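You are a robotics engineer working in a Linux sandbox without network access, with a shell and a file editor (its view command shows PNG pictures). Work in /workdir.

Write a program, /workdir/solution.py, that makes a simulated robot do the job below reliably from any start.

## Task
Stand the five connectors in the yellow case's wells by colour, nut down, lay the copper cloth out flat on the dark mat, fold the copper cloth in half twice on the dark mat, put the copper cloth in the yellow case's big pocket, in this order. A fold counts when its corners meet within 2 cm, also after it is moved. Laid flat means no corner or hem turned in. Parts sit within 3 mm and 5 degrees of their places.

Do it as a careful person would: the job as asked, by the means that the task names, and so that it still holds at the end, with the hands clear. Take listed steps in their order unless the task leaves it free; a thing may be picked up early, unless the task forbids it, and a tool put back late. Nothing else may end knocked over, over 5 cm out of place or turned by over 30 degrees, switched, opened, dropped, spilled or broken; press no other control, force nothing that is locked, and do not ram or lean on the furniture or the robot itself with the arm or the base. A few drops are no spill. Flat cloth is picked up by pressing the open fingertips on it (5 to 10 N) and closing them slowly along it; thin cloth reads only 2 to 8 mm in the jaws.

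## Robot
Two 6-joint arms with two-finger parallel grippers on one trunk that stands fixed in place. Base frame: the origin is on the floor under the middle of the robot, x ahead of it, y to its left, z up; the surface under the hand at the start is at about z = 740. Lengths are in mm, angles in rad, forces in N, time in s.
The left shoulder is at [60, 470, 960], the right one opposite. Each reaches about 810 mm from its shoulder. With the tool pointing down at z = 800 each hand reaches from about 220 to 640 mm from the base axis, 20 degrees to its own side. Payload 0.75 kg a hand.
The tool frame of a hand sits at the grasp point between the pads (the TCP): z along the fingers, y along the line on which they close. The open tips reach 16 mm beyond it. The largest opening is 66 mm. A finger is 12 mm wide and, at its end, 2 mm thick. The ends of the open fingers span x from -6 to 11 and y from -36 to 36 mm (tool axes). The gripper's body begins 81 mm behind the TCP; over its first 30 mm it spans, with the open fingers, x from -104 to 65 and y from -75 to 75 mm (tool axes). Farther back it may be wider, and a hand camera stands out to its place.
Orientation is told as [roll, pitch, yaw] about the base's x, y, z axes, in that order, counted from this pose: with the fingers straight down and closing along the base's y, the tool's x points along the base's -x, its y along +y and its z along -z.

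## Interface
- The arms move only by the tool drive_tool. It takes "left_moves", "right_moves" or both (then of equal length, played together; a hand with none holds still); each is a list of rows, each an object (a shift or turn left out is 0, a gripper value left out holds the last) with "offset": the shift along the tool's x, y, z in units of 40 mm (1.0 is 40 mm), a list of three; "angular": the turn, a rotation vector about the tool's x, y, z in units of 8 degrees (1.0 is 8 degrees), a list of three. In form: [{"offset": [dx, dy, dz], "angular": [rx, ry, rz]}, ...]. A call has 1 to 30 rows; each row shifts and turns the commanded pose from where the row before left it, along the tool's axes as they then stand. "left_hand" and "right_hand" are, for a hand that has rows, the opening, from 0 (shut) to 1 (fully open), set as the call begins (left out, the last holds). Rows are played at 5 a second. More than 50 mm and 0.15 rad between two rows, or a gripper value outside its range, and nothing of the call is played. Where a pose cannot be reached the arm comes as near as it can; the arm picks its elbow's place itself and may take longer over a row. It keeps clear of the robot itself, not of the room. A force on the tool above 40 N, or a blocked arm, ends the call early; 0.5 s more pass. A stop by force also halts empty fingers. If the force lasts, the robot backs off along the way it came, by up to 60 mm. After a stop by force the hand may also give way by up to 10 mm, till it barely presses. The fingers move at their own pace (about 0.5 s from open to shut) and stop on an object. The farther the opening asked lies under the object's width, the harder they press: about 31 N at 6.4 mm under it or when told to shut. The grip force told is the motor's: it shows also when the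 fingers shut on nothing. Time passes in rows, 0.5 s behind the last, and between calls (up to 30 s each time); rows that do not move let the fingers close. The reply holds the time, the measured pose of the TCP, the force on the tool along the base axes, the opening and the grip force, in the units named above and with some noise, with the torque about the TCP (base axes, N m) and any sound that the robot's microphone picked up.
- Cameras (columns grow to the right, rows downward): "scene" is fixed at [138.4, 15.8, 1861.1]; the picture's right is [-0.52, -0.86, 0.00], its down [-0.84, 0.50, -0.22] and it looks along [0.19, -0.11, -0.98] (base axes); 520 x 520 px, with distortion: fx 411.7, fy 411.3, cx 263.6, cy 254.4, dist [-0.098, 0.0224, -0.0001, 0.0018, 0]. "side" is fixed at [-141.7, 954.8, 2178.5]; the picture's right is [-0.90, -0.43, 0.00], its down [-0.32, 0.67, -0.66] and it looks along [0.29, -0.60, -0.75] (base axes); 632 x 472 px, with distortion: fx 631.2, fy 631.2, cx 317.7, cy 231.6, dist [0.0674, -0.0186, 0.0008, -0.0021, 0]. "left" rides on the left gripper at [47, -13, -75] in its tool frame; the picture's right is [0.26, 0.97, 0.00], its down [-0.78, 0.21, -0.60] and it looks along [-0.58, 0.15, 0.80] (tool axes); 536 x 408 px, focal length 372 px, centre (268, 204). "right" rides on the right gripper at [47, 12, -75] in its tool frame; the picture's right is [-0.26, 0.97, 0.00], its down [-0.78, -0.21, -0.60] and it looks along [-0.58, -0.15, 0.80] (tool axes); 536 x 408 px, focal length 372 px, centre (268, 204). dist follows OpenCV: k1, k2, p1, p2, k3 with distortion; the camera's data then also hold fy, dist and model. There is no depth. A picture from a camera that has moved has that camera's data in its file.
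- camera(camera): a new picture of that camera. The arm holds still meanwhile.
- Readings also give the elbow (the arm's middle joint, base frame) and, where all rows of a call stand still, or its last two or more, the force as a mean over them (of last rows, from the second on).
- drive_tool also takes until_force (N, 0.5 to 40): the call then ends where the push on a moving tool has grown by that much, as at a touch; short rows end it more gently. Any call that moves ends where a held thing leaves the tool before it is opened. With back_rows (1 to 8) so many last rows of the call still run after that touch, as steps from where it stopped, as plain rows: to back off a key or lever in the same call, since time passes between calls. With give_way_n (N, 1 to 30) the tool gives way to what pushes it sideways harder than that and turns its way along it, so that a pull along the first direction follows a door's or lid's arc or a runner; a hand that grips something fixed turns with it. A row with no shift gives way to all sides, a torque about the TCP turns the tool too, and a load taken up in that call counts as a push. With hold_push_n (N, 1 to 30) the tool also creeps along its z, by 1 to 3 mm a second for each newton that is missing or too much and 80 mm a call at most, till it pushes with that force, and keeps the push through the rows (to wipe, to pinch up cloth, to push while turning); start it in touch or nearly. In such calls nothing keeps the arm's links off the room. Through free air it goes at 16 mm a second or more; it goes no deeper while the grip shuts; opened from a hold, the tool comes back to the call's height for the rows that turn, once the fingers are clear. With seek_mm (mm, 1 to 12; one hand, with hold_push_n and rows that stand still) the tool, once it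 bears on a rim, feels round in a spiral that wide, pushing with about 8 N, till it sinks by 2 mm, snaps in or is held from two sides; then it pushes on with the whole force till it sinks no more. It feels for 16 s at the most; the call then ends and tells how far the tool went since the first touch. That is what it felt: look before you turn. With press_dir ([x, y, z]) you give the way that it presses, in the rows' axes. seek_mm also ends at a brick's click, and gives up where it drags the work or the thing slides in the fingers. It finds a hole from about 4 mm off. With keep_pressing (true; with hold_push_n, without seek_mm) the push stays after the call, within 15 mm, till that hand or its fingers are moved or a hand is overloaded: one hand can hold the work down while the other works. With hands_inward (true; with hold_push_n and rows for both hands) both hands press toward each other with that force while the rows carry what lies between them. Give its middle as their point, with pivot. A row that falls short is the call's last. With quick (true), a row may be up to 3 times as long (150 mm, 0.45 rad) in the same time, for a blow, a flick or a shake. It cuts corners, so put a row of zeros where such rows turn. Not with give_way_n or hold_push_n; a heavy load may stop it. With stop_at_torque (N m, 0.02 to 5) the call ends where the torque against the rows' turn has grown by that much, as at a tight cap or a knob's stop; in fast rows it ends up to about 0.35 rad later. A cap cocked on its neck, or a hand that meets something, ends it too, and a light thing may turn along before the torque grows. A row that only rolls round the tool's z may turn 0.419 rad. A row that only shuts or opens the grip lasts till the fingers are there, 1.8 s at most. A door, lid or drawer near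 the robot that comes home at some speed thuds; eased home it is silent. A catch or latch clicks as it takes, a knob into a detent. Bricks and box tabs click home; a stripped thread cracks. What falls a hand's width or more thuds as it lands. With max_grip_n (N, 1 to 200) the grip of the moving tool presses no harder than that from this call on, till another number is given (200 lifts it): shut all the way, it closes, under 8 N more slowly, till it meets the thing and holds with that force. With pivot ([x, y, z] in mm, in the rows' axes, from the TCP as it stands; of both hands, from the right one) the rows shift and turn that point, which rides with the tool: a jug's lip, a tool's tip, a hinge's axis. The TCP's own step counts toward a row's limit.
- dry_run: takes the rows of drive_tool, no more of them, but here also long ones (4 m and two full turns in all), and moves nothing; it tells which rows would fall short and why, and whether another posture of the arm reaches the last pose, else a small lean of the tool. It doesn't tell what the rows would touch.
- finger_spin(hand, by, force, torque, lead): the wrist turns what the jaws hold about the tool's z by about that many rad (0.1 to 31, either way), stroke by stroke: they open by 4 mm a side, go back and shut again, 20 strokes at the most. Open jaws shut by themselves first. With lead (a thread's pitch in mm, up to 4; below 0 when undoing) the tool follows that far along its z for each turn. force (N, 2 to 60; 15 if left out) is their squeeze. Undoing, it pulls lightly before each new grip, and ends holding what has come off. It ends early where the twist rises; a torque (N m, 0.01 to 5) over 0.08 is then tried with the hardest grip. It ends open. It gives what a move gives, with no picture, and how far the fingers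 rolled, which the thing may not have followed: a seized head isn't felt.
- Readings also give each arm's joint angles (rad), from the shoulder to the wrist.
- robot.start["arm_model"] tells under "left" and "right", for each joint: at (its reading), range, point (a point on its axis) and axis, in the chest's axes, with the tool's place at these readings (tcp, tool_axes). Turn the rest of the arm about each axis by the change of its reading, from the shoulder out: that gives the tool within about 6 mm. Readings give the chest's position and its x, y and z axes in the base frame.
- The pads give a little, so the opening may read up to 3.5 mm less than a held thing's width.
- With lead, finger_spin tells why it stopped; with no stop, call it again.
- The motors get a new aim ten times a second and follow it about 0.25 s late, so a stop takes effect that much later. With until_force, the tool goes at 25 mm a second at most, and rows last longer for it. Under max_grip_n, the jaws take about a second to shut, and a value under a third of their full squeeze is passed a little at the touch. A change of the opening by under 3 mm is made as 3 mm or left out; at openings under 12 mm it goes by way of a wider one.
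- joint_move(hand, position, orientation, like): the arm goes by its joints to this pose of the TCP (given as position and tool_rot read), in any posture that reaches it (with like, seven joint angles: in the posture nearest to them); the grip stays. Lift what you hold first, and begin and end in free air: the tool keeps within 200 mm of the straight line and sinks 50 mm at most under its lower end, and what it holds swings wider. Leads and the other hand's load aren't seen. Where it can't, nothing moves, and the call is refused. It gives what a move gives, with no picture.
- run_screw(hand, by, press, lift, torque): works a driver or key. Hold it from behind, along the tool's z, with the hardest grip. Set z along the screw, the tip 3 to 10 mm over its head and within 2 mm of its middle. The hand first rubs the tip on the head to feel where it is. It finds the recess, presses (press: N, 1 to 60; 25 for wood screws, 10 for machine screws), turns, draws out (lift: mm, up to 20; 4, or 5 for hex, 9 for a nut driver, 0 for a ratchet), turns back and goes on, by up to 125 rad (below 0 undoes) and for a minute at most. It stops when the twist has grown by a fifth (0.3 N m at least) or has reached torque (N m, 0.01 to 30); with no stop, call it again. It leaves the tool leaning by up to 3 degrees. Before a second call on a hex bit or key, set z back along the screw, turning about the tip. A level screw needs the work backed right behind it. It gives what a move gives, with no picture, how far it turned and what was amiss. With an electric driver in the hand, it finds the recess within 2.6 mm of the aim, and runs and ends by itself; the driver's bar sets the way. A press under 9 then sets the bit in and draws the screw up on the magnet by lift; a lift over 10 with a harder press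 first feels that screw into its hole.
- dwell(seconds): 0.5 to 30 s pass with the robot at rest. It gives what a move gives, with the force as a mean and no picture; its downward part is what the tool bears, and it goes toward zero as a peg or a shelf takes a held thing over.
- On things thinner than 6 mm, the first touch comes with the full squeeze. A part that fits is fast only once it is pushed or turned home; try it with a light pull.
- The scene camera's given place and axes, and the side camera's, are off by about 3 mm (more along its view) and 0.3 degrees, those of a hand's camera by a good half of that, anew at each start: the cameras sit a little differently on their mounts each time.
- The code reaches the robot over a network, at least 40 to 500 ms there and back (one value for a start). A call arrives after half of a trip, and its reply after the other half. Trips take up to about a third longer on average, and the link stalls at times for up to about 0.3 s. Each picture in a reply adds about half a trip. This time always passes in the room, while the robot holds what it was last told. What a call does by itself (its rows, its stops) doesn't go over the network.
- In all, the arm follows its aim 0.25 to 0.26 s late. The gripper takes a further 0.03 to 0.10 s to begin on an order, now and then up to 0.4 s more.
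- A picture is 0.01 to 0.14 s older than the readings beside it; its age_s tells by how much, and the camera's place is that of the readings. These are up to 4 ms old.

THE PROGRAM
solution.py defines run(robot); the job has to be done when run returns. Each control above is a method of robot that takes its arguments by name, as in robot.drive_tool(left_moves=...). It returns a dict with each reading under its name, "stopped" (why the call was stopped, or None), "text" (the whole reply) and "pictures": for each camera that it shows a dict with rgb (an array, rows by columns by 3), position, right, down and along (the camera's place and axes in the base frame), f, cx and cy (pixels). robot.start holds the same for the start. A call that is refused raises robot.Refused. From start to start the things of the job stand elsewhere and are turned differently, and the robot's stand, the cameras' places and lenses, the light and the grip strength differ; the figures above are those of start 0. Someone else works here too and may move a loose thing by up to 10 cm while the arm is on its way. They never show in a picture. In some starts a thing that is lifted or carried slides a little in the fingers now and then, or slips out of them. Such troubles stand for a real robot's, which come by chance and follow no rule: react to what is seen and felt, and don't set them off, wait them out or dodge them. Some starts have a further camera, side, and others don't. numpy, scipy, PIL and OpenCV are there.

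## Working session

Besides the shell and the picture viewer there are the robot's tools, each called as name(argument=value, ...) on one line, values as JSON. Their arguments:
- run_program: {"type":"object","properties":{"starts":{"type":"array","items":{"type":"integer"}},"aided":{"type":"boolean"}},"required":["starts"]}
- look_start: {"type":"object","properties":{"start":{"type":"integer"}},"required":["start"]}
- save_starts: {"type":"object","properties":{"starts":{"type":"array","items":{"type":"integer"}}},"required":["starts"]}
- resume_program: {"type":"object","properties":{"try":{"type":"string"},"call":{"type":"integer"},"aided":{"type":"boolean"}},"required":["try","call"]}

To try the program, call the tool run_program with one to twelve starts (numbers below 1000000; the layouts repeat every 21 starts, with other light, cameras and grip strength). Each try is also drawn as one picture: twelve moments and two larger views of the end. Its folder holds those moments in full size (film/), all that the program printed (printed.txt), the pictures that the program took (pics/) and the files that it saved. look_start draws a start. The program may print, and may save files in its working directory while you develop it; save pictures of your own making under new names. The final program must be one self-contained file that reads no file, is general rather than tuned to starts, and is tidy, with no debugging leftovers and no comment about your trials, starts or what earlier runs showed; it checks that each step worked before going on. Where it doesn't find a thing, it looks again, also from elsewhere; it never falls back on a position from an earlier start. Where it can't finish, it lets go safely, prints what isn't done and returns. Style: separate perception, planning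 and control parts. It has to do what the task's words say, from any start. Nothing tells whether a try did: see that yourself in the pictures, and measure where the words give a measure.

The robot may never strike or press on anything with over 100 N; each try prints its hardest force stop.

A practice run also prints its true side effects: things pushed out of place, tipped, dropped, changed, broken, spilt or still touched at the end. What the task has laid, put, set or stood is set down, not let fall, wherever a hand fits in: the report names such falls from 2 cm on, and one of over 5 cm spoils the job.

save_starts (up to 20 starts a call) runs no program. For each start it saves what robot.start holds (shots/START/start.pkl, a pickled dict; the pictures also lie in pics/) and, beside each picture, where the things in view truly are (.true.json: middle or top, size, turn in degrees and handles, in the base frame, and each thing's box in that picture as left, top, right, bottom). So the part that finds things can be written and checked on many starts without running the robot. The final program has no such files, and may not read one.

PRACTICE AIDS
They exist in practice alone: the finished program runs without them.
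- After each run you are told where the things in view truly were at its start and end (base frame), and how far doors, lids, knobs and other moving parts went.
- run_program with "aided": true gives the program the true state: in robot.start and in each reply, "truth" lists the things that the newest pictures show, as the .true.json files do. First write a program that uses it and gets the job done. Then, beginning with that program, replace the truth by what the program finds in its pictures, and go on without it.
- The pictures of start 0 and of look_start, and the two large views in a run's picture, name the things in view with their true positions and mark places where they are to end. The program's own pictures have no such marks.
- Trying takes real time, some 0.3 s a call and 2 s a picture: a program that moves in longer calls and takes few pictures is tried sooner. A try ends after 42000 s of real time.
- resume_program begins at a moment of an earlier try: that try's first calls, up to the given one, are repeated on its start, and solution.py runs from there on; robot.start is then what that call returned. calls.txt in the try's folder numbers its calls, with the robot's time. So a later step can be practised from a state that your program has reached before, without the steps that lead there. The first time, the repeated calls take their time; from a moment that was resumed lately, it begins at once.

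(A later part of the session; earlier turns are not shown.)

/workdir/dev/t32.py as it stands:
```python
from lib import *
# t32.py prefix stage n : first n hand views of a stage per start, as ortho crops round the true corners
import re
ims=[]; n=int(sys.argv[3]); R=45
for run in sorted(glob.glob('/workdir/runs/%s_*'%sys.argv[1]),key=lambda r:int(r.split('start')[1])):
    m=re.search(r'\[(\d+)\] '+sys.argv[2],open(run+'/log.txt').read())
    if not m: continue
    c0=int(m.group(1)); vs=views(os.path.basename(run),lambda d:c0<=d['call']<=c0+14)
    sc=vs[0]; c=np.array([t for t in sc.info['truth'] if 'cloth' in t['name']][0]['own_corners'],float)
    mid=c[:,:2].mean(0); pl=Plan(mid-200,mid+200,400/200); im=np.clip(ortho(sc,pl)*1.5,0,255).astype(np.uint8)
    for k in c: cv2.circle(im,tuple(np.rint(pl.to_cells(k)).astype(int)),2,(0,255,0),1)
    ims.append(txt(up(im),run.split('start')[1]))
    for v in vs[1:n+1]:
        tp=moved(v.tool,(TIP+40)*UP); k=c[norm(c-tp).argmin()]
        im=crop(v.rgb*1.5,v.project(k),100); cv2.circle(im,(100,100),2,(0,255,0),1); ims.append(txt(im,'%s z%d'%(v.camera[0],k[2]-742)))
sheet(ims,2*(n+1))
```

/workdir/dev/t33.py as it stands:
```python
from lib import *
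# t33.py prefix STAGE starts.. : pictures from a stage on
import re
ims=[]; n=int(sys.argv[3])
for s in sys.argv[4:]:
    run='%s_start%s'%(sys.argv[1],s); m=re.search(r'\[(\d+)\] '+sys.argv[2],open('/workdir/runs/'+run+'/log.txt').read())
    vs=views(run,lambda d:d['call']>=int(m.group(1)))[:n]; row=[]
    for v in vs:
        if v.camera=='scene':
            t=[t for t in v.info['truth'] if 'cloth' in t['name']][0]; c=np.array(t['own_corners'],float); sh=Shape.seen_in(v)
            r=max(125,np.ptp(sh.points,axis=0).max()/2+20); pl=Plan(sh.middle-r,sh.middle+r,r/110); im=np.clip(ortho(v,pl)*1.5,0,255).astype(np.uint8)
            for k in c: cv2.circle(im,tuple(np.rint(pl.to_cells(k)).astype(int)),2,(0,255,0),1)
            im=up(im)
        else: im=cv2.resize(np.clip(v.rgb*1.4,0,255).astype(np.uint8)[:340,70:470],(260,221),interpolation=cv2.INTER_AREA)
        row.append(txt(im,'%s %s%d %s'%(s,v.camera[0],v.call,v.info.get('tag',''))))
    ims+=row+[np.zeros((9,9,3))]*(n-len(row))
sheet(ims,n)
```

run_program(starts=[12,13,14,15,16,17,18,19,20,21,22,23], aided=true)

```text
start 12: the program ran to its end; ended at 294 s after 162 calls; force stops 0; side effects: shield cloth is still touched; picture: runs/051_start12/film.png
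truly, at the start (base frame, mm): red attenuator middle [469.0, -589.0, 768.0], turned -82.0 degrees; orange attenuator middle [304.0, -462.0, 768.0], turned -127.0 degrees; blue attenuator middle [280.0, -304.0, 768.0], turned -98.0 degrees; white finned load middle [301.0, -533.0, 769.0], turned 56.0 degrees; green stub aerial middle [291.0, -406.0, 780.0], turned -31.0 degrees; copper cloth middle [393.0, 267.0, 758.0], its own corners [[489.0, 307.0, 744.0], [394.0, 281.0, 741.0], [291.0, 200.0, 741.0], [455.0, 246.0, 741.0]], 21% lying open; dark mat top [480.0, -30.0, 742.0], turned -90.0 degrees; yellow case's big pocket top [515.0, -375.0, 744.0], turned -90.0 degrees; yellow case middle [485.0, -375.0, 757.0], turned -90.0 degrees
truly, at the end (base frame, mm): red attenuator middle [469.0, -589.0, 768.0], turned -82.0 degrees; orange attenuator middle [304.0, -462.0, 768.0], turned -127.0 degrees; blue attenuator middle [280.0, -304.0, 768.0], turned -98.0 degrees; white finned load middle [301.0, -533.0, 769.0], turned 56.0 degrees; green stub aerial middle [291.0, -406.0, 780.0], turned -31.0 degrees; copper cloth middle [377.0, -29.0, 754.0], its own corners [[344.0, 5.0, 784.0], [328.0, -1.0, 792.0], [306.0, 35.0, 762.0], [310.0, 62.0, 750.0]], 26% lying open; dark mat top [480.0, -30.0, 742.0], turned -90.0 degrees; yellow case's big pocket top [515.0, -375.0, 744.0], turned -90.0 degrees; yellow case middle [485.0, -375.0, 757.0], turned -90.0 degrees; leaflet middle [848.0, -120.0, 873.0], turned -90.0 degrees
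g25w1 21 D 36 S 44 L 98 F1 48 (26/29) F2 !
EXCEPTION

start 13: the program ran to its end; ended at 469 s after 239 calls; force stops 0; side effects: shield cloth is still touched; picture: runs/051_start13/film.png
truly, at the start (base frame, mm): red attenuator middle [382.0, -639.0, 768.0], turned 45.0 degrees; orange attenuator middle [238.0, -474.0, 768.0], turned -114.0 degrees; blue attenuator middle [256.0, -267.0, 768.0], turned -92.0 degrees; white finned load middle [406.0, -537.0, 769.0], turned 21.0 degrees; green stub aerial middle [242.0, -375.0, 780.0], turned -101.0 degrees; copper cloth middle [429.0, 324.0, 758.0], its own corners [[467.0, 413.0, 741.0], [422.0, 339.0, 741.0], [369.0, 225.0, 741.0], [512.0, 363.0, 742.0]], 22% lying open; dark mat top [430.0, -30.0, 742.0], turned -90.0 degrees; yellow case's big pocket top [465.0, -375.0, 744.0], turned -90.0 degrees; yellow case middle [435.0, -375.0, 757.0], turned -90.0 degrees
truly, at the end (base frame, mm): red attenuator middle [382.0, -639.0, 768.0], turned 45.0 degrees; orange attenuator middle [238.0, -474.0, 768.0], turned -114.0 degrees; blue attenuator middle [256.0, -267.0, 768.0], turned -92.0 degrees; white finned load middle [406.0, -537.0, 769.0], turned 21.0 degrees; green stub aerial middle [242.0, -375.0, 780.0], turned -101.0 degrees; copper cloth middle [370.0, -74.0, 756.0], its own corners [[331.0, -28.0, 787.0], [321.0, -86.0, 756.0], [327.0, 28.0, 743.0], [334.0, -7.0, 757.0]], 23% lying open; dark mat top [430.0, -30.0, 742.0], turned -90.0 degrees; yellow case's big pocket top [465.0, -375.0, 744.0], turned -90.0 degrees; yellow case middle [435.0, -375.0, 757.0], turned -90.0 degrees; leaflet middle [782.0, -165.0, 873.0], turned -97.0 degrees
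g10w0 22 D 37 S 35 L 84 L 96 B 96 B 97 F1 41 (48/55) T 41 (38/41) F2 !
EXCEPTION

start 14: the program ran to its end; ended at 293 s after 187 calls; force stops 0; side effects: shield cloth is still touched; picture: runs/051_start14/film.png
truly, at the start (base frame, mm): red attenuator middle [244.0, -377.0, 768.0], turned -74.0 degrees; orange attenuator middle [247.0, -592.0, 768.0], turned -97.0 degrees; blue attenuator middle [243.0, -326.0, 768.0], turned -105.0 degrees; white finned load middle [352.0, -582.0, 769.0], turned -120.0 degrees; green stub aerial middle [245.0, -510.0, 780.0], turned 135.0 degrees; copper cloth middle [427.0, 291.0, 763.0], its own corners [[503.0, 345.0, 752.0], [426.0, 291.0, 741.0], [346.0, 193.0, 741.0], [490.0, 332.0, 756.0]], 19% lying open; dark mat top [430.0, -80.0, 742.0], turned -90.0 degrees; yellow case's big pocket top [465.0, -425.0, 744.0], turned -90.0 degrees; yellow case middle [435.0, -425.0, 757.0], turned -90.0 degrees
truly, at the end (base frame, mm): red attenuator middle [244.0, -377.0, 768.0], turned -74.0 degrees; orange attenuator middle [247.0, -592.0, 768.0], turned -97.0 degrees; blue attenuator middle [243.0, -326.0, 768.0], turned -105.0 degrees; white finned load middle [352.0, -582.0, 769.0], turned -120.0 degrees; green stub aerial middle [245.0, -510.0, 780.0], turned 135.0 degrees; copper cloth middle [374.0, -25.0, 753.0], its own corners [[332.0, 9.0, 775.0], [315.0, 18.0, 799.0], [304.0, 44.0, 743.0], [308.0, 67.0, 744.0]], 27% lying open; yellow case's big pocket top [465.0, -425.0, 744.0], turned -90.0 degrees; leaflet middle [760.0, -242.0, 873.0], turned -89.0 degrees; yellow case middle [435.0, -425.0, 757.0], turned -90.0 degrees
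g25w1 19 D 31 S 43 L 96 F1 47 (30/36) T 46 (33/37) F2 !
EXCEPTION

start 15: the program ran to its end; ended at 393 s after 196 calls; force stops 0; side effects: none; picture: runs/051_start15/film.png
truly, at the start (base frame, mm): red attenuator middle [328.0, -551.0, 768.0], turned 80.0 degrees; orange attenuator middle [241.0, -596.0, 768.0], turned 32.0 degrees; blue attenuator middle [259.0, -270.0, 768.0], turned 103.0 degrees; white finned load middle [235.0, -507.0, 769.0], turned -177.0 degrees; green stub aerial middle [228.0, -436.0, 780.0], turned -93.0 degrees; copper cloth middle [465.0, 301.0, 760.0], its own corners [[540.0, 359.0, 752.0], [464.0, 313.0, 741.0], [378.0, 220.0, 741.0], [533.0, 325.0, 741.0]], 19% lying open; dark mat top [430.0, -30.0, 742.0], turned -90.0 degrees; yellow case's big pocket top [465.0, -375.0, 744.0], turned -90.0 degrees; yellow case middle [435.0, -375.0, 757.0], turned -90.0 degrees
truly, at the end (base frame, mm): red attenuator middle [328.0, -551.0, 768.0], turned 80.0 degrees; orange attenuator middle [241.0, -596.0, 768.0], turned 32.0 degrees; blue attenuator middle [259.0, -270.0, 768.0], turned 103.0 degrees; white finned load middle [235.0, -507.0, 769.0], turned -177.0 degrees; green stub aerial middle [228.0, -436.0, 780.0], turned -93.0 degrees; copper cloth middle [501.0, 33.0, 760.0], its own corners [[388.0, 29.0, 743.0], [556.0, 232.0, 754.0], [484.0, 3.0, 743.0], [524.0, -130.0, 743.0]], 27% lying open; dark mat top [430.0, -30.0, 742.0], turned -90.0 degrees; yellow case's big pocket top [465.0, -375.0, 744.0], turned -90.0 degrees
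g10w0 19 D 37 S 45 L 49 D ! 16 D 15 21 D 40 S 27 27
EXCEPTION

start 16: the program ran to its end; ended at 441 s after 255 calls; force stops 0; side effects: shield cloth is still touched; picture: runs/051_start16/film.png
truly, at the start (base frame, mm): red attenuator middle [294.0, -475.0, 768.0], turned -116.0 degrees; orange attenuator middle [305.0, -538.0, 768.0], turned 105.0 degrees; blue attenuator middle [309.0, -394.0, 768.0], turned 92.0 degrees; white finned load middle [421.0, -603.0, 769.0], turned -90.0 degrees; green stub aerial middle [362.0, -641.0, 780.0], turned 141.0 degrees; copper cloth middle [434.0, 265.0, 760.0], its own corners [[520.0, 312.0, 750.0], [436.0, 271.0, 741.0], [339.0, 178.0, 741.0], [493.0, 280.0, 748.0]], 19% lying open; dark mat top [480.0, -80.0, 742.0], turned -90.0 degrees; yellow case's big pocket top [515.0, -425.0, 744.0], turned -90.0 degrees; yellow case middle [485.0, -425.0, 757.0], turned -90.0 degrees
truly, at the end (base frame, mm): red attenuator middle [294.0, -475.0, 768.0], turned -116.0 degrees; orange attenuator middle [305.0, -538.0, 768.0], turned 105.0 degrees; blue attenuator middle [309.0, -394.0, 768.0], turned 92.0 degrees; white finned load middle [421.0, -603.0, 769.0], turned -90.0 degrees; green stub aerial middle [362.0, -641.0, 780.0], turned 141.0 degrees; copper cloth middle [375.0, -23.0, 751.0], its own corners [[334.0, 12.0, 782.0], [322.0, 12.0, 796.0], [301.0, 55.0, 754.0], [317.0, 44.0, 748.0]], 26% lying open; dark mat top [480.0, -80.0, 742.0], turned -90.0 degrees; yellow case's big pocket top [515.0, -425.0, 744.0], turned -90.0 degrees; leaflet middle [831.0, -145.0, 873.0], turned -87.0 degrees; yellow case middle [485.0, -425.0, 757.0], turned -90.0 degrees
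g25w1 19 D 35 S 35 L 91 L 99 B 100 L 100 F1 50 (17/21) T 49 (23/26) F2 !
EXCEPTION

start 17: the program ran to its end; ended at 502 s after 296 calls; force stops 0; side effects: none; picture: runs/051_start17/film.png
truly, at the start (base frame, mm): red attenuator middle [238.0, -486.0, 768.0], turned 147.0 degrees; orange attenuator middle [244.0, -547.0, 768.0], turned 110.0 degrees; blue attenuator middle [258.0, -327.0, 768.0], turned -118.0 degrees; white finned load middle [318.0, -577.0, 769.0], turned -95.0 degrees; green stub aerial middle [233.0, -383.0, 780.0], turned -77.0 degrees; copper cloth middle [446.0, 259.0, 759.0], its own corners [[481.0, 358.0, 755.0], [448.0, 268.0, 741.0], [406.0, 142.0, 741.0], [494.0, 313.0, 741.0]], 19% lying open; dark mat top [430.0, -80.0, 742.0], turned -90.0 degrees; yellow case's big pocket top [465.0, -425.0, 744.0], turned -90.0 degrees; yellow case middle [435.0, -425.0, 757.0], turned -90.0 degrees
truly, at the end (base frame, mm): red attenuator middle [238.0, -486.0, 768.0], turned 147.0 degrees; orange attenuator middle [244.0, -547.0, 768.0], turned 110.0 degrees; blue attenuator middle [258.0, -327.0, 768.0], turned -118.0 degrees; white finned load middle [318.0, -577.0, 769.0], turned -95.0 degrees; green stub aerial middle [233.0, -383.0, 780.0], turned -77.0 degrees; copper cloth middle [459.0, -417.0, 749.0], its own corners [[446.0, -353.0, 755.0], [408.0, -362.0, 761.0], [388.0, -327.0, 745.0], [431.0, -340.0, 749.0]], 25% lying open; dark mat top [430.0, -80.0, 742.0], turned -90.0 degrees; yellow case's big pocket top [466.0, -425.0, 744.0], turned -90.0 degrees; yellow case middle [435.0, -425.0, 757.0], turned -90.0 degrees
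g10w1 19 D 37 S 45 L 96 L 98 L 98 B 99 F1 42 (54/55) T 42 (53/54) F2 24 (53/55) W 25 (64/64)

start 18: the program ran to its end; ended at 400 s after 217 calls; force stops 0; side effects: shield cloth is still touched; picture: runs/051_start18/film.png
truly, at the start (base frame, mm): red attenuator middle [328.0, -505.0, 768.0], turned 9.0 degrees; orange attenuator middle [275.0, -492.0, 768.0], turned 2.0 degrees; blue attenuator middle [241.0, -216.0, 768.0], turned -95.0 degrees; white finned load middle [422.0, -517.0, 769.0], turned 180.0 degrees; green stub aerial middle [250.0, -301.0, 780.0], turned 69.0 degrees; copper cloth middle [376.0, 340.0, 760.0], its own corners [[441.0, 421.0, 741.0], [361.0, 351.0, 741.0], [284.0, 285.0, 741.0], [455.0, 352.0, 741.0]], 21% lying open; dark mat top [430.0, 20.0, 742.0], turned -90.0 degrees; yellow case's big pocket top [465.0, -325.0, 744.0], turned -90.0 degrees; yellow case middle [435.0, -325.0, 757.0], turned -90.0 degrees; leaflet middle [772.0, -65.0, 873.0], turned -89.0 degrees
truly, at the end (base frame, mm): red attenuator middle [328.0, -505.0, 768.0], turned 9.0 degrees; orange attenuator middle [275.0, -492.0, 768.0], turned 2.0 degrees; blue attenuator middle [241.0, -216.0, 768.0], turned -95.0 degrees; white finned load middle [422.0, -517.0, 769.0], turned 180.0 degrees; green stub aerial middle [250.0, -301.0, 780.0], turned 69.0 degrees; copper cloth middle [372.0, -11.0, 754.0], its own corners [[310.0, -1.0, 787.0], [344.0, 18.0, 779.0], [308.0, 86.0, 743.0], [363.0, 69.0, 754.0]], 23% lying open; dark mat top [430.0, 20.0, 742.0], turned -90.0 degrees; yellow case's big pocket top [465.0, -325.0, 744.0], turned -90.0 degrees; yellow case middle [435.0, -325.0, 757.0], turned -90.0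 degrees; leaflet middle [772.0, -65.0, 873.0], turned -89.0 degrees
g25w0 21 D 40 S 35 L 88 L 96 L 98 F1 44 (42/53) F2 !
EXCEPTION

start 19: the program ran to its end; ended at 559 s after 287 calls; force stops 0; side effects: shield cloth is still touched; picture: runs/051_start19/film.png
truly, at the start (base frame, mm): red attenuator middle [233.0, -478.0, 768.0], turned 39.0 degrees; orange attenuator middle [247.0, -398.0, 768.0], turned -79.0 degrees; blue attenuator middle [223.0, -313.0, 768.0], turned -94.0 degrees; white finned load middle [384.0, -555.0, 769.0], turned 66.0 degrees; green stub aerial middle [242.0, -560.0, 780.0], turned 35.0 degrees; copper cloth middle [353.0, 261.0, 761.0], its own corners [[437.0, 315.0, 753.0], [353.0, 275.0, 741.0], [264.0, 173.0, 743.0], [426.0, 274.0, 741.0]], 18% lying open; dark mat top [430.0, -30.0, 742.0], turned -90.0 degrees; yellow case's big pocket top [465.0, -375.0, 744.0], turned -90.0 degrees; yellow case middle [435.0, -375.0, 757.0], turned -90.0 degrees
truly, at the end (base frame, mm): red attenuator middle [233.0, -478.0, 768.0], turned 39.0 degrees; orange attenuator middle [247.0, -398.0, 768.0], turned -79.0 degrees; blue attenuator middle [223.0, -313.0, 768.0], turned -94.0 degrees; white finned load middle [384.0, -555.0, 769.0], turned 66.0 degrees; green stub aerial middle [242.0, -560.0, 780.0], turned 35.0 degrees; copper cloth middle [366.0, -25.0, 752.0], its own corners [[294.0, 84.0, 743.0], [324.0, 15.0, 778.0], [324.0, 27.0, 788.0], [298.0, 62.0, 753.0]], 29% lying open; dark mat top [430.0, -30.0, 742.0], turned -90.0 degrees; yellow case's big pocket top [465.0, -375.0, 744.0], turned -90.0 degrees; yellow case middle [435.0, -375.0, 757.0], turned -90.0 degrees; leaflet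 middle [809.0, -110.0, 873.0], turned -89.0 degrees
g10w1 18 D 30 S 35 L 42 D 39 S 52 L 99 B 99 L 96 F1 51 (11/15) F2 !
EXCEPTION

start 20: the program ran to its end; ended at 332 s after 190 calls; force stops 0; side effects: shield cloth is still touched; picture: runs/051_start20/film.png
truly, at the start (base frame, mm): red attenuator middle [308.0, -556.0, 768.0], turned 43.0 degrees; orange attenuator middle [226.0, -360.0, 768.0], turned -122.0 degrees; blue attenuator middle [222.0, -280.0, 768.0], turned -91.0 degrees; white finned load middle [253.0, -453.0, 769.0], turned -92.0 degrees; green stub aerial middle [261.0, -313.0, 780.0], turned 127.0 degrees; copper cloth middle [410.0, 294.0, 760.0], its own corners [[469.0, 370.0, 744.0], [405.0, 307.0, 741.0], [325.0, 206.0, 741.0], [484.0, 346.0, 741.0]], 21% lying open; dark mat top [430.0, -30.0, 742.0], turned -90.0 degrees; yellow case's big pocket top [465.0, -375.0, 744.0], turned -90.0 degrees; yellow case middle [435.0, -375.0, 757.0], turned -90.0 degrees
truly, at the end (base frame, mm): red attenuator middle [308.0, -556.0, 768.0], turned 43.0 degrees; orange attenuator middle [226.0, -360.0, 768.0], turned -122.0 degrees; blue attenuator middle [222.0, -280.0, 768.0], turned -91.0 degrees; white finned load middle [253.0, -453.0, 769.0], turned -92.0 degrees; green stub aerial middle [261.0, -313.0, 780.0], turned 127.0 degrees; copper cloth middle [347.0, -8.0, 754.0], its own corners [[264.0, 22.0, 794.0], [310.0, 31.0, 785.0], [271.0, 89.0, 743.0], [287.0, 75.0, 758.0]], 28% lying open; dark mat top [430.0, -30.0, 742.0], turned -90.0 degrees; yellow case's big pocket top [465.0, -375.0, 744.0], turned -90.0 degrees; yellow case middle [435.0, -375.0, 757.0], turned -90.0 degrees; leaflet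 middle [772.0, -190.0, 873.0], turned -93.0 degrees
g25w0 21 D 40 S 42 L 80 L 97 F1 46 (36/36) F2 !
EXCEPTION

start 21: the program ran to its end; ended at 439 s after 223 calls; force stops 0; side effects: shield cloth is still touched; picture: runs/051_start21/film.png
truly, at the start (base frame, mm): red attenuator middle [313.0, -580.0, 768.0], turned -94.0 degrees; orange attenuator middle [222.0, -409.0, 768.0], turned -172.0 degrees; blue attenuator middle [226.0, -301.0, 768.0], turned -99.0 degrees; white finned load middle [253.0, -523.0, 769.0], turned -159.0 degrees; green stub aerial middle [259.0, -344.0, 780.0], turned -52.0 degrees; copper cloth middle [429.0, 304.0, 762.0], its own corners [[524.0, 330.0, 741.0], [429.0, 302.0, 741.0], [327.0, 242.0, 741.0], [506.0, 333.0, 760.0]], 19% lying open; dark mat top [430.0, -30.0, 742.0], turned -90.0 degrees; yellow case's big pocket top [465.0, -375.0, 744.0], turned -90.0 degrees; yellow case middle [435.0, -375.0, 757.0], turned -90.0 degrees; leaflet middle [777.0, 18.0, 873.0], turned -97.0 degrees
truly, at the end (base frame, mm): red attenuator middle [313.0, -580.0, 768.0], turned -94.0 degrees; orange attenuator middle [222.0, -409.0, 768.0], turned -172.0 degrees; blue attenuator middle [226.0, -301.0, 768.0], turned -99.0 degrees; white finned load middle [253.0, -523.0, 769.0], turned -159.0 degrees; green stub aerial middle [259.0, -344.0, 780.0], turned -52.0 degrees; copper cloth middle [361.0, -15.0, 753.0], its own corners [[296.0, -2.0, 779.0], [300.0, 79.0, 751.0], [268.0, 72.0, 743.0], [302.0, 27.0, 790.0]], 30% lying open; dark mat top [430.0, -30.0, 742.0], turned -90.0 degrees; yellow case's big pocket top [465.0, -375.0, 744.0], turned -90.0 degrees; leaflet middle [777.0,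 18.0, 873.0], turned -97.0 degrees; yellow case middle [435.0, -375.0, 757.0], turned -90.0 degrees
g25w1 19 D 41 S 50 50 D 38 S 46 L 99 B 96 F1 53 (27/29) F2 !
EXCEPTION

start 22: the program ran to its end; ended at 283 s after 162 calls; force stops 0; side effects: shield cloth is still touched; picture: runs/051_start22/film.png
truly, at the start (base frame, mm): red attenuator middle [255.0, -479.0, 768.0], turned -88.0 degrees; orange attenuator middle [253.0, -360.0, 768.0], turned -36.0 degrees; blue attenuator middle [227.0, -282.0, 768.0], turned -95.0 degrees; white finned load middle [350.0, -569.0, 769.0], turned 108.0 degrees; green stub aerial middle [292.0, -560.0, 780.0], turned -145.0 degrees; copper cloth middle [443.0, 336.0, 757.0], its own corners [[533.0, 379.0, 741.0], [437.0, 352.0, 741.0], [334.0, 273.0, 741.0], [510.0, 322.0, 741.0]], 21% lying open; dark mat top [430.0, -30.0, 742.0], turned -90.0 degrees; yellow case's big pocket top [465.0, -375.0, 744.0], turned -90.0 degrees; yellow case middle [435.0, -375.0, 757.0], turned -90.0 degrees
truly, at the end (base frame, mm): red attenuator middle [255.0, -479.0, 768.0], turned -88.0 degrees; orange attenuator middle [253.0, -360.0, 768.0], turned -36.0 degrees; blue attenuator middle [227.0, -282.0, 768.0], turned -95.0 degrees; white finned load middle [350.0, -569.0, 769.0], turned 108.0 degrees; green stub aerial middle [292.0, -560.0, 780.0], turned -145.0 degrees; copper cloth middle [360.0, -22.0, 752.0], its own corners [[306.0, 9.0, 778.0], [310.0, 21.0, 786.0], [277.0, 61.0, 756.0], [297.0, 77.0, 753.0]], 28% lying open; dark mat top [430.0, -30.0, 742.0], turned -90.0 degrees; yellow case's big pocket top [465.0, -375.0, 744.0], turned -90.0 degrees; leaflet middle [803.0, -68.0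, 873.0], turned -94.0 degrees; yellow case middle [435.0, -375.0, 757.0], turned -90.0 degrees
g25w1 21 D 37 S 46 L 98 F1 50 (16/17) F2 !
EXCEPTION

start 23: the program ran to its end; ended at 365 s after 234 calls; force stops 0; side effects: none; picture: runs/051_start23/film.png
truly, at the start (base frame, mm): red attenuator middle [251.0, -373.0, 768.0], turned -73.0 degrees; orange attenuator middle [253.0, -451.0, 768.0], turned -97.0 degrees; blue attenuator middle [244.0, -270.0, 768.0], turned -95.0 degrees; white finned load middle [333.0, -562.0, 769.0], turned 32.0 degrees; green stub aerial middle [237.0, -318.0, 780.0], turned 74.0 degrees; copper cloth middle [402.0, 297.0, 759.0], its own corners [[458.0, 384.0, 741.0], [398.0, 311.0, 741.0], [334.0, 197.0, 741.0], [466.0, 361.0, 741.0]], 23% lying open; dark mat top [430.0, -30.0, 742.0], turned -90.0 degrees; yellow case's big pocket top [465.0, -375.0, 744.0], turned -90.0 degrees; yellow case middle [435.0, -375.0, 757.0], turned -90.0 degrees
truly, at the end (base frame, mm): red attenuator middle [251.0, -373.0, 768.0], turned -73.0 degrees; orange attenuator middle [253.0, -451.0, 768.0], turned -97.0 degrees; blue attenuator middle [244.0, -270.0, 768.0], turned -95.0 degrees; white finned load middle [333.0, -562.0, 769.0], turned 32.0 degrees; green stub aerial middle [237.0, -318.0, 780.0], turned 74.0 degrees; copper cloth middle [464.0, -382.0, 752.0], its own corners [[395.0, -333.0, 765.0], [380.0, -319.0, 745.0], [388.0, -300.0, 745.0], [404.0, -295.0, 749.0]], 26% lying open; dark mat top [430.0, -30.0, 742.0], turned -90.0 degrees; yellow case's big pocket top [465.0, -375.0, 744.0], turned -90.0 degrees
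g25w1 23 D 46 S 47 L 96 B 98 F1 48 (26/33) F2 27 (37/46) W 26 (39/42)
```

```bash
cd /workdir/runs; sed -n '/F1\|FOLD_ONCE/,$p' 051_start22/log.txt | sed 's/, /,/g'; for s in 12 13 14 16 18 19 20 21; do echo == $s; grep -E "sight|SETBACK" 051_start$s/log.txt | tr '\n' ';'; echo; done; cd ../dev; python3 t33.py 051 FOLD_AGAIN 12 22 12 16 19
```

```text
[104] FOLD_ONCE 
   located l[-3,-2] rise 0 r[0,2] rise 0
   touch 38 l miss[1,-2,1] at[609,146] yaw -46 lean 14 r miss[3,2,1] at[605,-136] yaw 44 lean 14
   [121] down l g37.7 at[609,146,5] 2[2,13,-4] | r g37.7 at[605,-136,4] 1[-3,-18,-3]
   [125] shut l g2.0 at[598,136,6] 2[-7,4,-4] | r g1.9 at[593,-124,5] 1[-9,-11,-4]
   took {l:Tip([612,161],43,f0) r:Tip([606,-150],-45,f0)}
   sight l [1,-2]
   sight r [2,-1]
   targets {l:Tip([292,153],134,f0) r:Tip([285,-162],-134,f0)}
   [133] low l g2.0 at[304,126,19] 2[4,4,-1] 3[-13,27,-7] | r g1.7 at[297,-137,19] 0[-15,-26,-18] 1[7,-10,1]
   [138] away l g66.0 at[296,140,80] 2[-23,12,-66] 3[-7,14,-71] | r g65.6 at[288,-149,79] 1[4,-6,-68]
[140] SHAPE 0.522/0.5 len 362 h 141 true [[282,-163,744],[292,-155,753],[273,152,756],[289,154,751]]
      frame [[282,-165],[443,-161],[445,165],[272,161]] [161,326,173,325] ['Tip([432,-136],-6,f11)','Tip([281,154],145,f10)','Tip([288,-159],-133,f7)']
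      MEET xy 16 xyz 17
[140] FOLD_AGAIN 
   located l[0,0] rise 0
   touch 48 l miss[1,-2,3] at[302,-154] yaw -43 lean 30 r miss[0,0,0] at[431,-148] yaw 22 lean 15
   [154] down l g48.1 at[302,-154,8] 0[-20,-9,-6] 1[-11,-1,3] | r g48.5 at[431,-148,3] 
   [158] shut l g2.6 at[313,-146,9] 0[-9,4,-6] 1[-6,0,9] | r g1.7 at[424,-129,3] 
   took {l:Tip([285,-161],-133,f0) r:Tip([443,-161],-67,f0)}
   sight l [3,6]
   sight l None
   SETBACK the corner to fold onto does not show
Traceback (most recent call last):
  File "solution.py",line 1979,in run
    experiment(job)
  File "solution.py",line 2078,in experiment
    F.fold_again(shape); shape=F.shape(); F.stow(shape); F.shape()
  File "solution.py",line 2002,in g
    try: r=f(self,*a,**k)
  File "solution.py",line 1890,in fold_again
    raise Setback("the corner to fold onto does not show")
<run_path>.Setback: the corner to fold onto does not show

== 12
   sight l [2,-2];   sight r [0,5];   sight l [20,-10];   sight l None;   SETBACK the corner to fold onto does not show;
== 13
   sight l [0,-3];   sight r [-1,3];   sight l [30,-29];   sight l None;   SETBACK the corner to fold onto does not show;
== 14
   sight l [3,-1];   sight r [-3,4];   sight l [0,7];   sight l None;   SETBACK the corner to fold onto does not show;
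== 16
   sight l [2,-8];   sight r [3,-1];   sight l [19,-10];   sight l None;   SETBACK the corner to fold onto does not show;
== 18
   sight l [2,1];   sight r [0,3];   sight l [20,-18];   sight l None;   SETBACK the corner to fold onto does not show;
== 19
   sight l [0,0];   sight r [1,2];   sight l [11,2];   sight l None;   SETBACK the corner to fold onto does not show;
== 20
   sight l [1,-13];   sight r [4,2];   sight l [-13,12];   sight l None;   SETBACK the corner to fold onto does not show;
== 21
   sight l [1,-5];   sight r [-2,1];   sight l [-4,7];   sight l None;   SETBACK the corner to fold onto does not show;
```

View /workdir/pics/a.png

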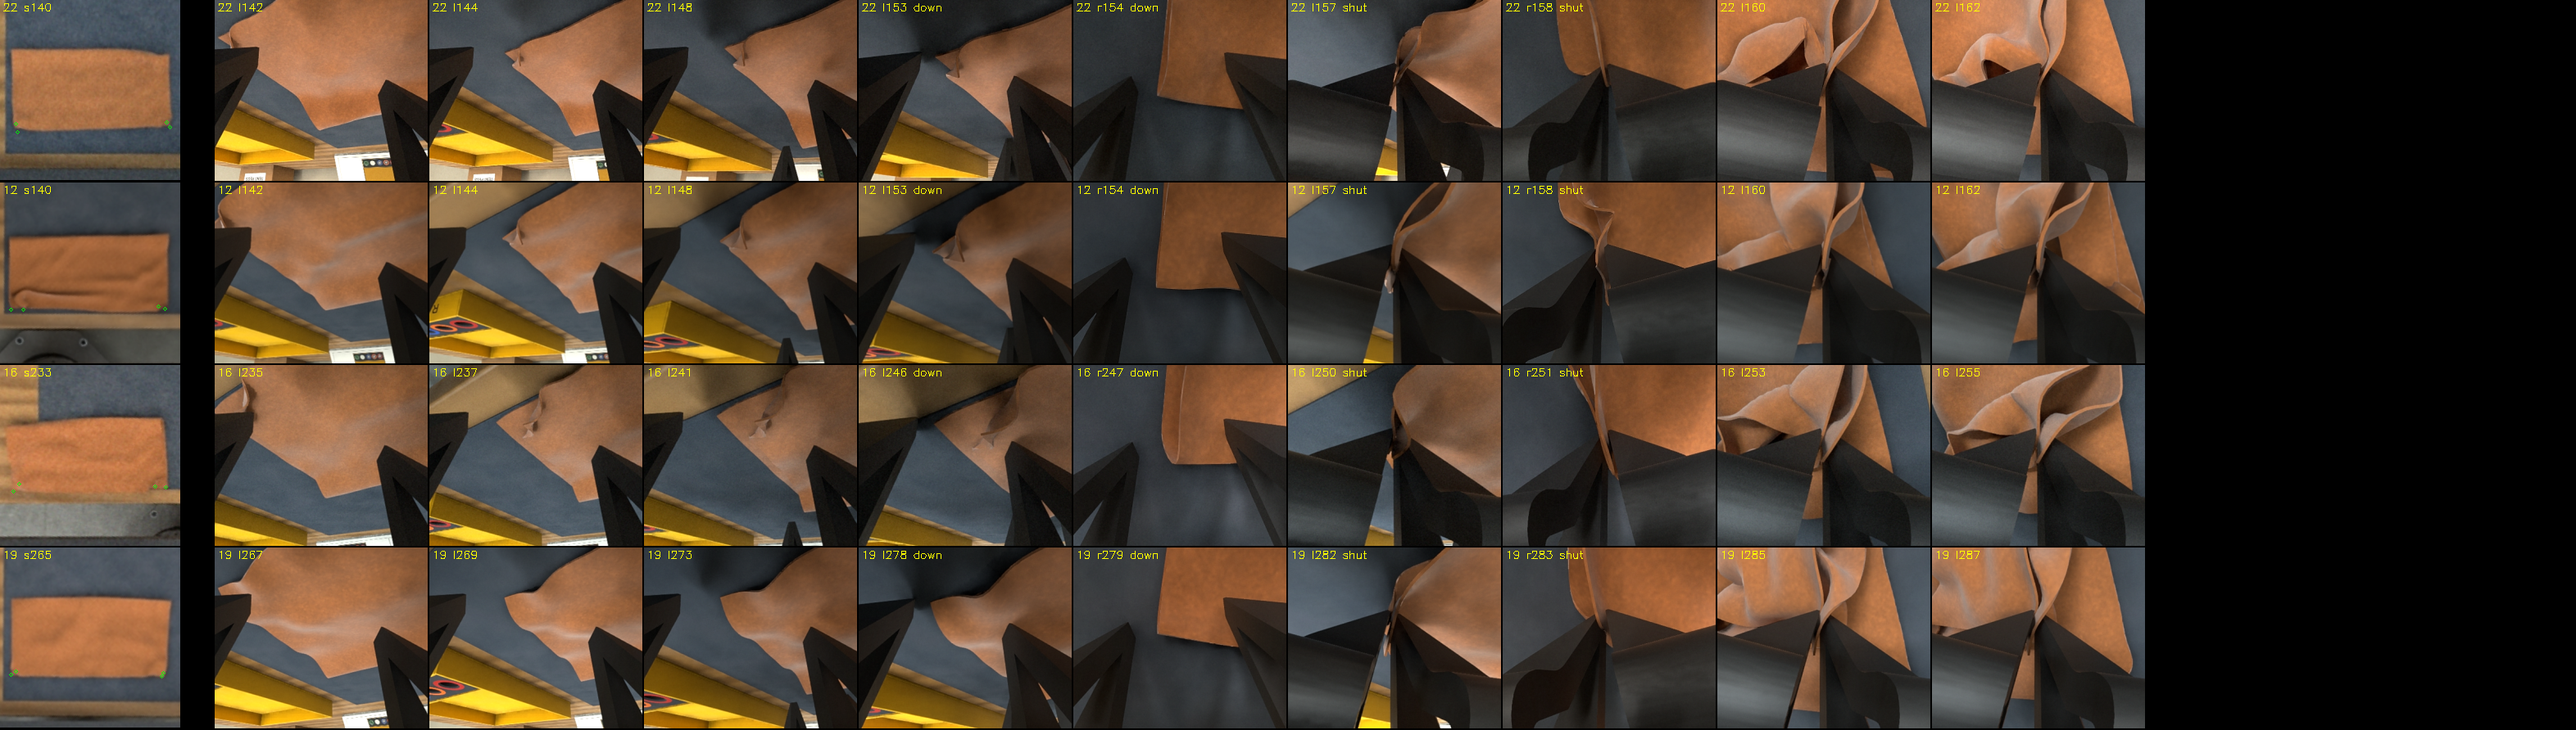

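```bash
cd /workdir/dev; python3 t31.py 051 F1; for s in 12 13 14 16 17 18 19 20 21 22 23; do echo -n "$s: "; grep -B3 "FOLD_ONCE" ../runs/051_start$s/log.txt | grep -o "true.*" | tr -d '\n'; grep -A9 FOLD_ONCE ../runs/051_start$s/log.txt | grep -m1 located; done; python3 t32.py 051 FOLD_ONCE 4
```

```text
12 pg25w1h l | g37 z3 [29,11,5] shut[5,-1] g2.3 [-1,-4,2] low z19 [3,-8,20] away [12,-10,17] tgt[27,11] lo[31,9,5]
12 pg25w1h r | g37 z2 [28,10,1] shut[3,0] g1.9 [-2,10,-2] low z17 [1,6,19] away [15,1,16] tgt[27,8] lo[29,6,9]
13 pg10w0h l | g39 z3 [34,3,2] shut[4,-2] g2.3 [3,8,0] low z18 [-2,12,20] away [-9,-23,27] tgt[27,9] lo[25,12,1]
13 pg10w0h r | g38 z1 [16,0,9] shut[3,1] g2.7 [2,-3,1] low z18 [-1,1,19] away [-9,16,16] tgt[25,7] lo[28,8,11]
14 pg25w1h l | g38 z5 [30,5,4] shut[4,-3] g2.2 [-2,-11,3] low z21 [1,-5,17] away [13,-5,3] tgt[29,11] lo[31,11,4]
14 pg25w1h r | g38 z0 [31,6,1] shut[2,0] g2.9 [-1,9,-1] low z17 [-2,9,18] away [-4,7,20] tgt[26,9] lo[26,5,1]
16 pg25w1h l | g37 z4 [36,10,1] shut[2,0] g1.9 [4,10,-4] low z21 [1,11,19] away [43,1,16] tgt[27,10] lo[33,15,11]
16 pg25w1h r | g38 z1 [29,5,9] shut[4,0] g2.3 [-2,6,9] low z18 [0,4,27] away [12,12,16] tgt[28,9] lo[25,7,1]
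17 pg10w1h l | g38 z5 [33,7,7] shut[3,-1] g2.8 [1,7,0] low z21 [2,8,22] away [-9,23,29] tgt[27,10] lo[27,10,1]
17 pg10w1h r | g39 z0 [30,-3,11] shut[3,-2] g1.8 [1,-3,23] low z17 [1,7,40] away [-16,32,10] tgt[28,2] lo[23,-4,21]
18 pg25w0h l | g37 z3 [23,9,16] shut[4,0] g1.5 [-1,2,17] low z19 [8,-4,35] away [-6,-21,32] tgt[26,6] lo[28,5,1]
18 pg25w0h r | g38 z2 [26,7,12] shut[3,0] g1.5 [-2,10,14] low z17 [10,3,36] away [20,-30,10] tgt[28,10] lo[29,7,1]
19 pg10w1h l | g38 z3 [35,12,4] shut[1,0] g2.3 [2,11,4] low z20 [4,8,25] away [18,8,12] tgt[28,10] lo[28,10,1]
19 pg10w1h r | g38 z1 [32,5,1] shut[6,0] g2.3 [-2,-4,10] low z18 [2,-2,27] away [31,2,1] tgt[29,10] lo[28,8,1]
20 pg25w0h l | g39 z4 [33,11,2] shut[2,-1] g1.8 [1,11,2] low z21 [5,9,23] away [20,14,30] tgt[28,11] lo[33,9,22]
20 pg25w0h r | g39 z0 [29,7,1] shut[3,-1] g1.4 [-3,7,-1] low z17 [1,3,17] away [10,-17,17] tgt[27,9] lo[21,17,11]
21 pg25w1h l | g38 z4 [27,7,11] shut[4,-1] g1.6 [-2,10,19] low z20 [6,1,38] away [40,-12,1] tgt[25,11] lo[27,11,12]
21 pg25w1h r | g38 z2 [19,8,1] shut[7,0] g10.4 [4,9,-1] low z17 [-2,7,15] away [14,0,17] tgt[28,10] lo[30,13,1]
22 pg25w1h l | g37 z5 [29,8,1] shut[4,0] g2.0 [-2,8,-4] low z19 [1,5,18] away [41,-4,14] tgt[28,10] lo[31,9,9]
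22 pg25w1h r | g37 z3 [30,15,1] shut[2,0] g1.9 [1,15,-4] low z18 [2,12,20] away [16,9,11] tgt[26,10] lo[29,8,2]
23 pg25w1h l | g38 z2 [31,1,1] shut[4,-1] g1.9 [-3,-16,0] low z18 [-3,-14,13] away [20,-17,1] tgt[29,7] lo[30,7,2]
23 pg25w1h r | g38 z1 [24,6,1] shut[3,0] g2.6 [4,5,-1] low z17 [2,4,18] away [8,-1,22] tgt[28,8] lo[29,12,1]
12: true [[286,-156,750],[607,-148,743],[608,166,748],[285,160,747]]   located l[-4,-1] rise 5 r[-1,1] rise 0
13: true [[573,-143,773],[279,-162,757],[284,153,745],[606,136,744]]   located l[-1,-3] rise 0 r[-16,-1] rise 30
14: true [[288,-207,743],[602,-205,743],[615,108,748],[291,106,748]]   located l[-5,4] rise 0 r[1,0] rise 0
16: true [[281,-205,743],[602,-193,750],[599,126,743],[287,99,754]]   located l[-4,0] rise 1 r[0,3] rise 2
17: true [[594,-230,752],[284,-203,763],[282,104,748],[597,83,749]]   located l[-5,2] rise 2 r[-4,3] rise 10
18: true [[606,-111,753],[292,-109,743],[285,205,743],[591,199,755]]   located l[-4,-3] rise 9 r[-6,1] rise 11
19: true [[279,156,743],[284,-158,743],[602,-176,743],[597,142,746]]   located l[-4,0] rise 1 r[0,1] rise 0
20: true [[606,-160,743],[294,-146,753],[282,144,759],[590,160,744]]   located l[-3,1] rise 0 r[1,2] rise 0
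21: true [[284,-159,748],[302,156,755],[620,128,753],[595,-157,743]]   located l[-6,2] rise 6 r[-8,-1] rise 10
22: true [[281,-164,743],[602,-154,743],[611,159,743],[288,152,753]]   located l[-3,-2] rise 0 r[0,2] rise 0
23: true [[287,-159,743],[579,-154,743],[609,157,743],[286,156,750]]   located l[-2,2] rise 0 r[-6,3] rise 11
```

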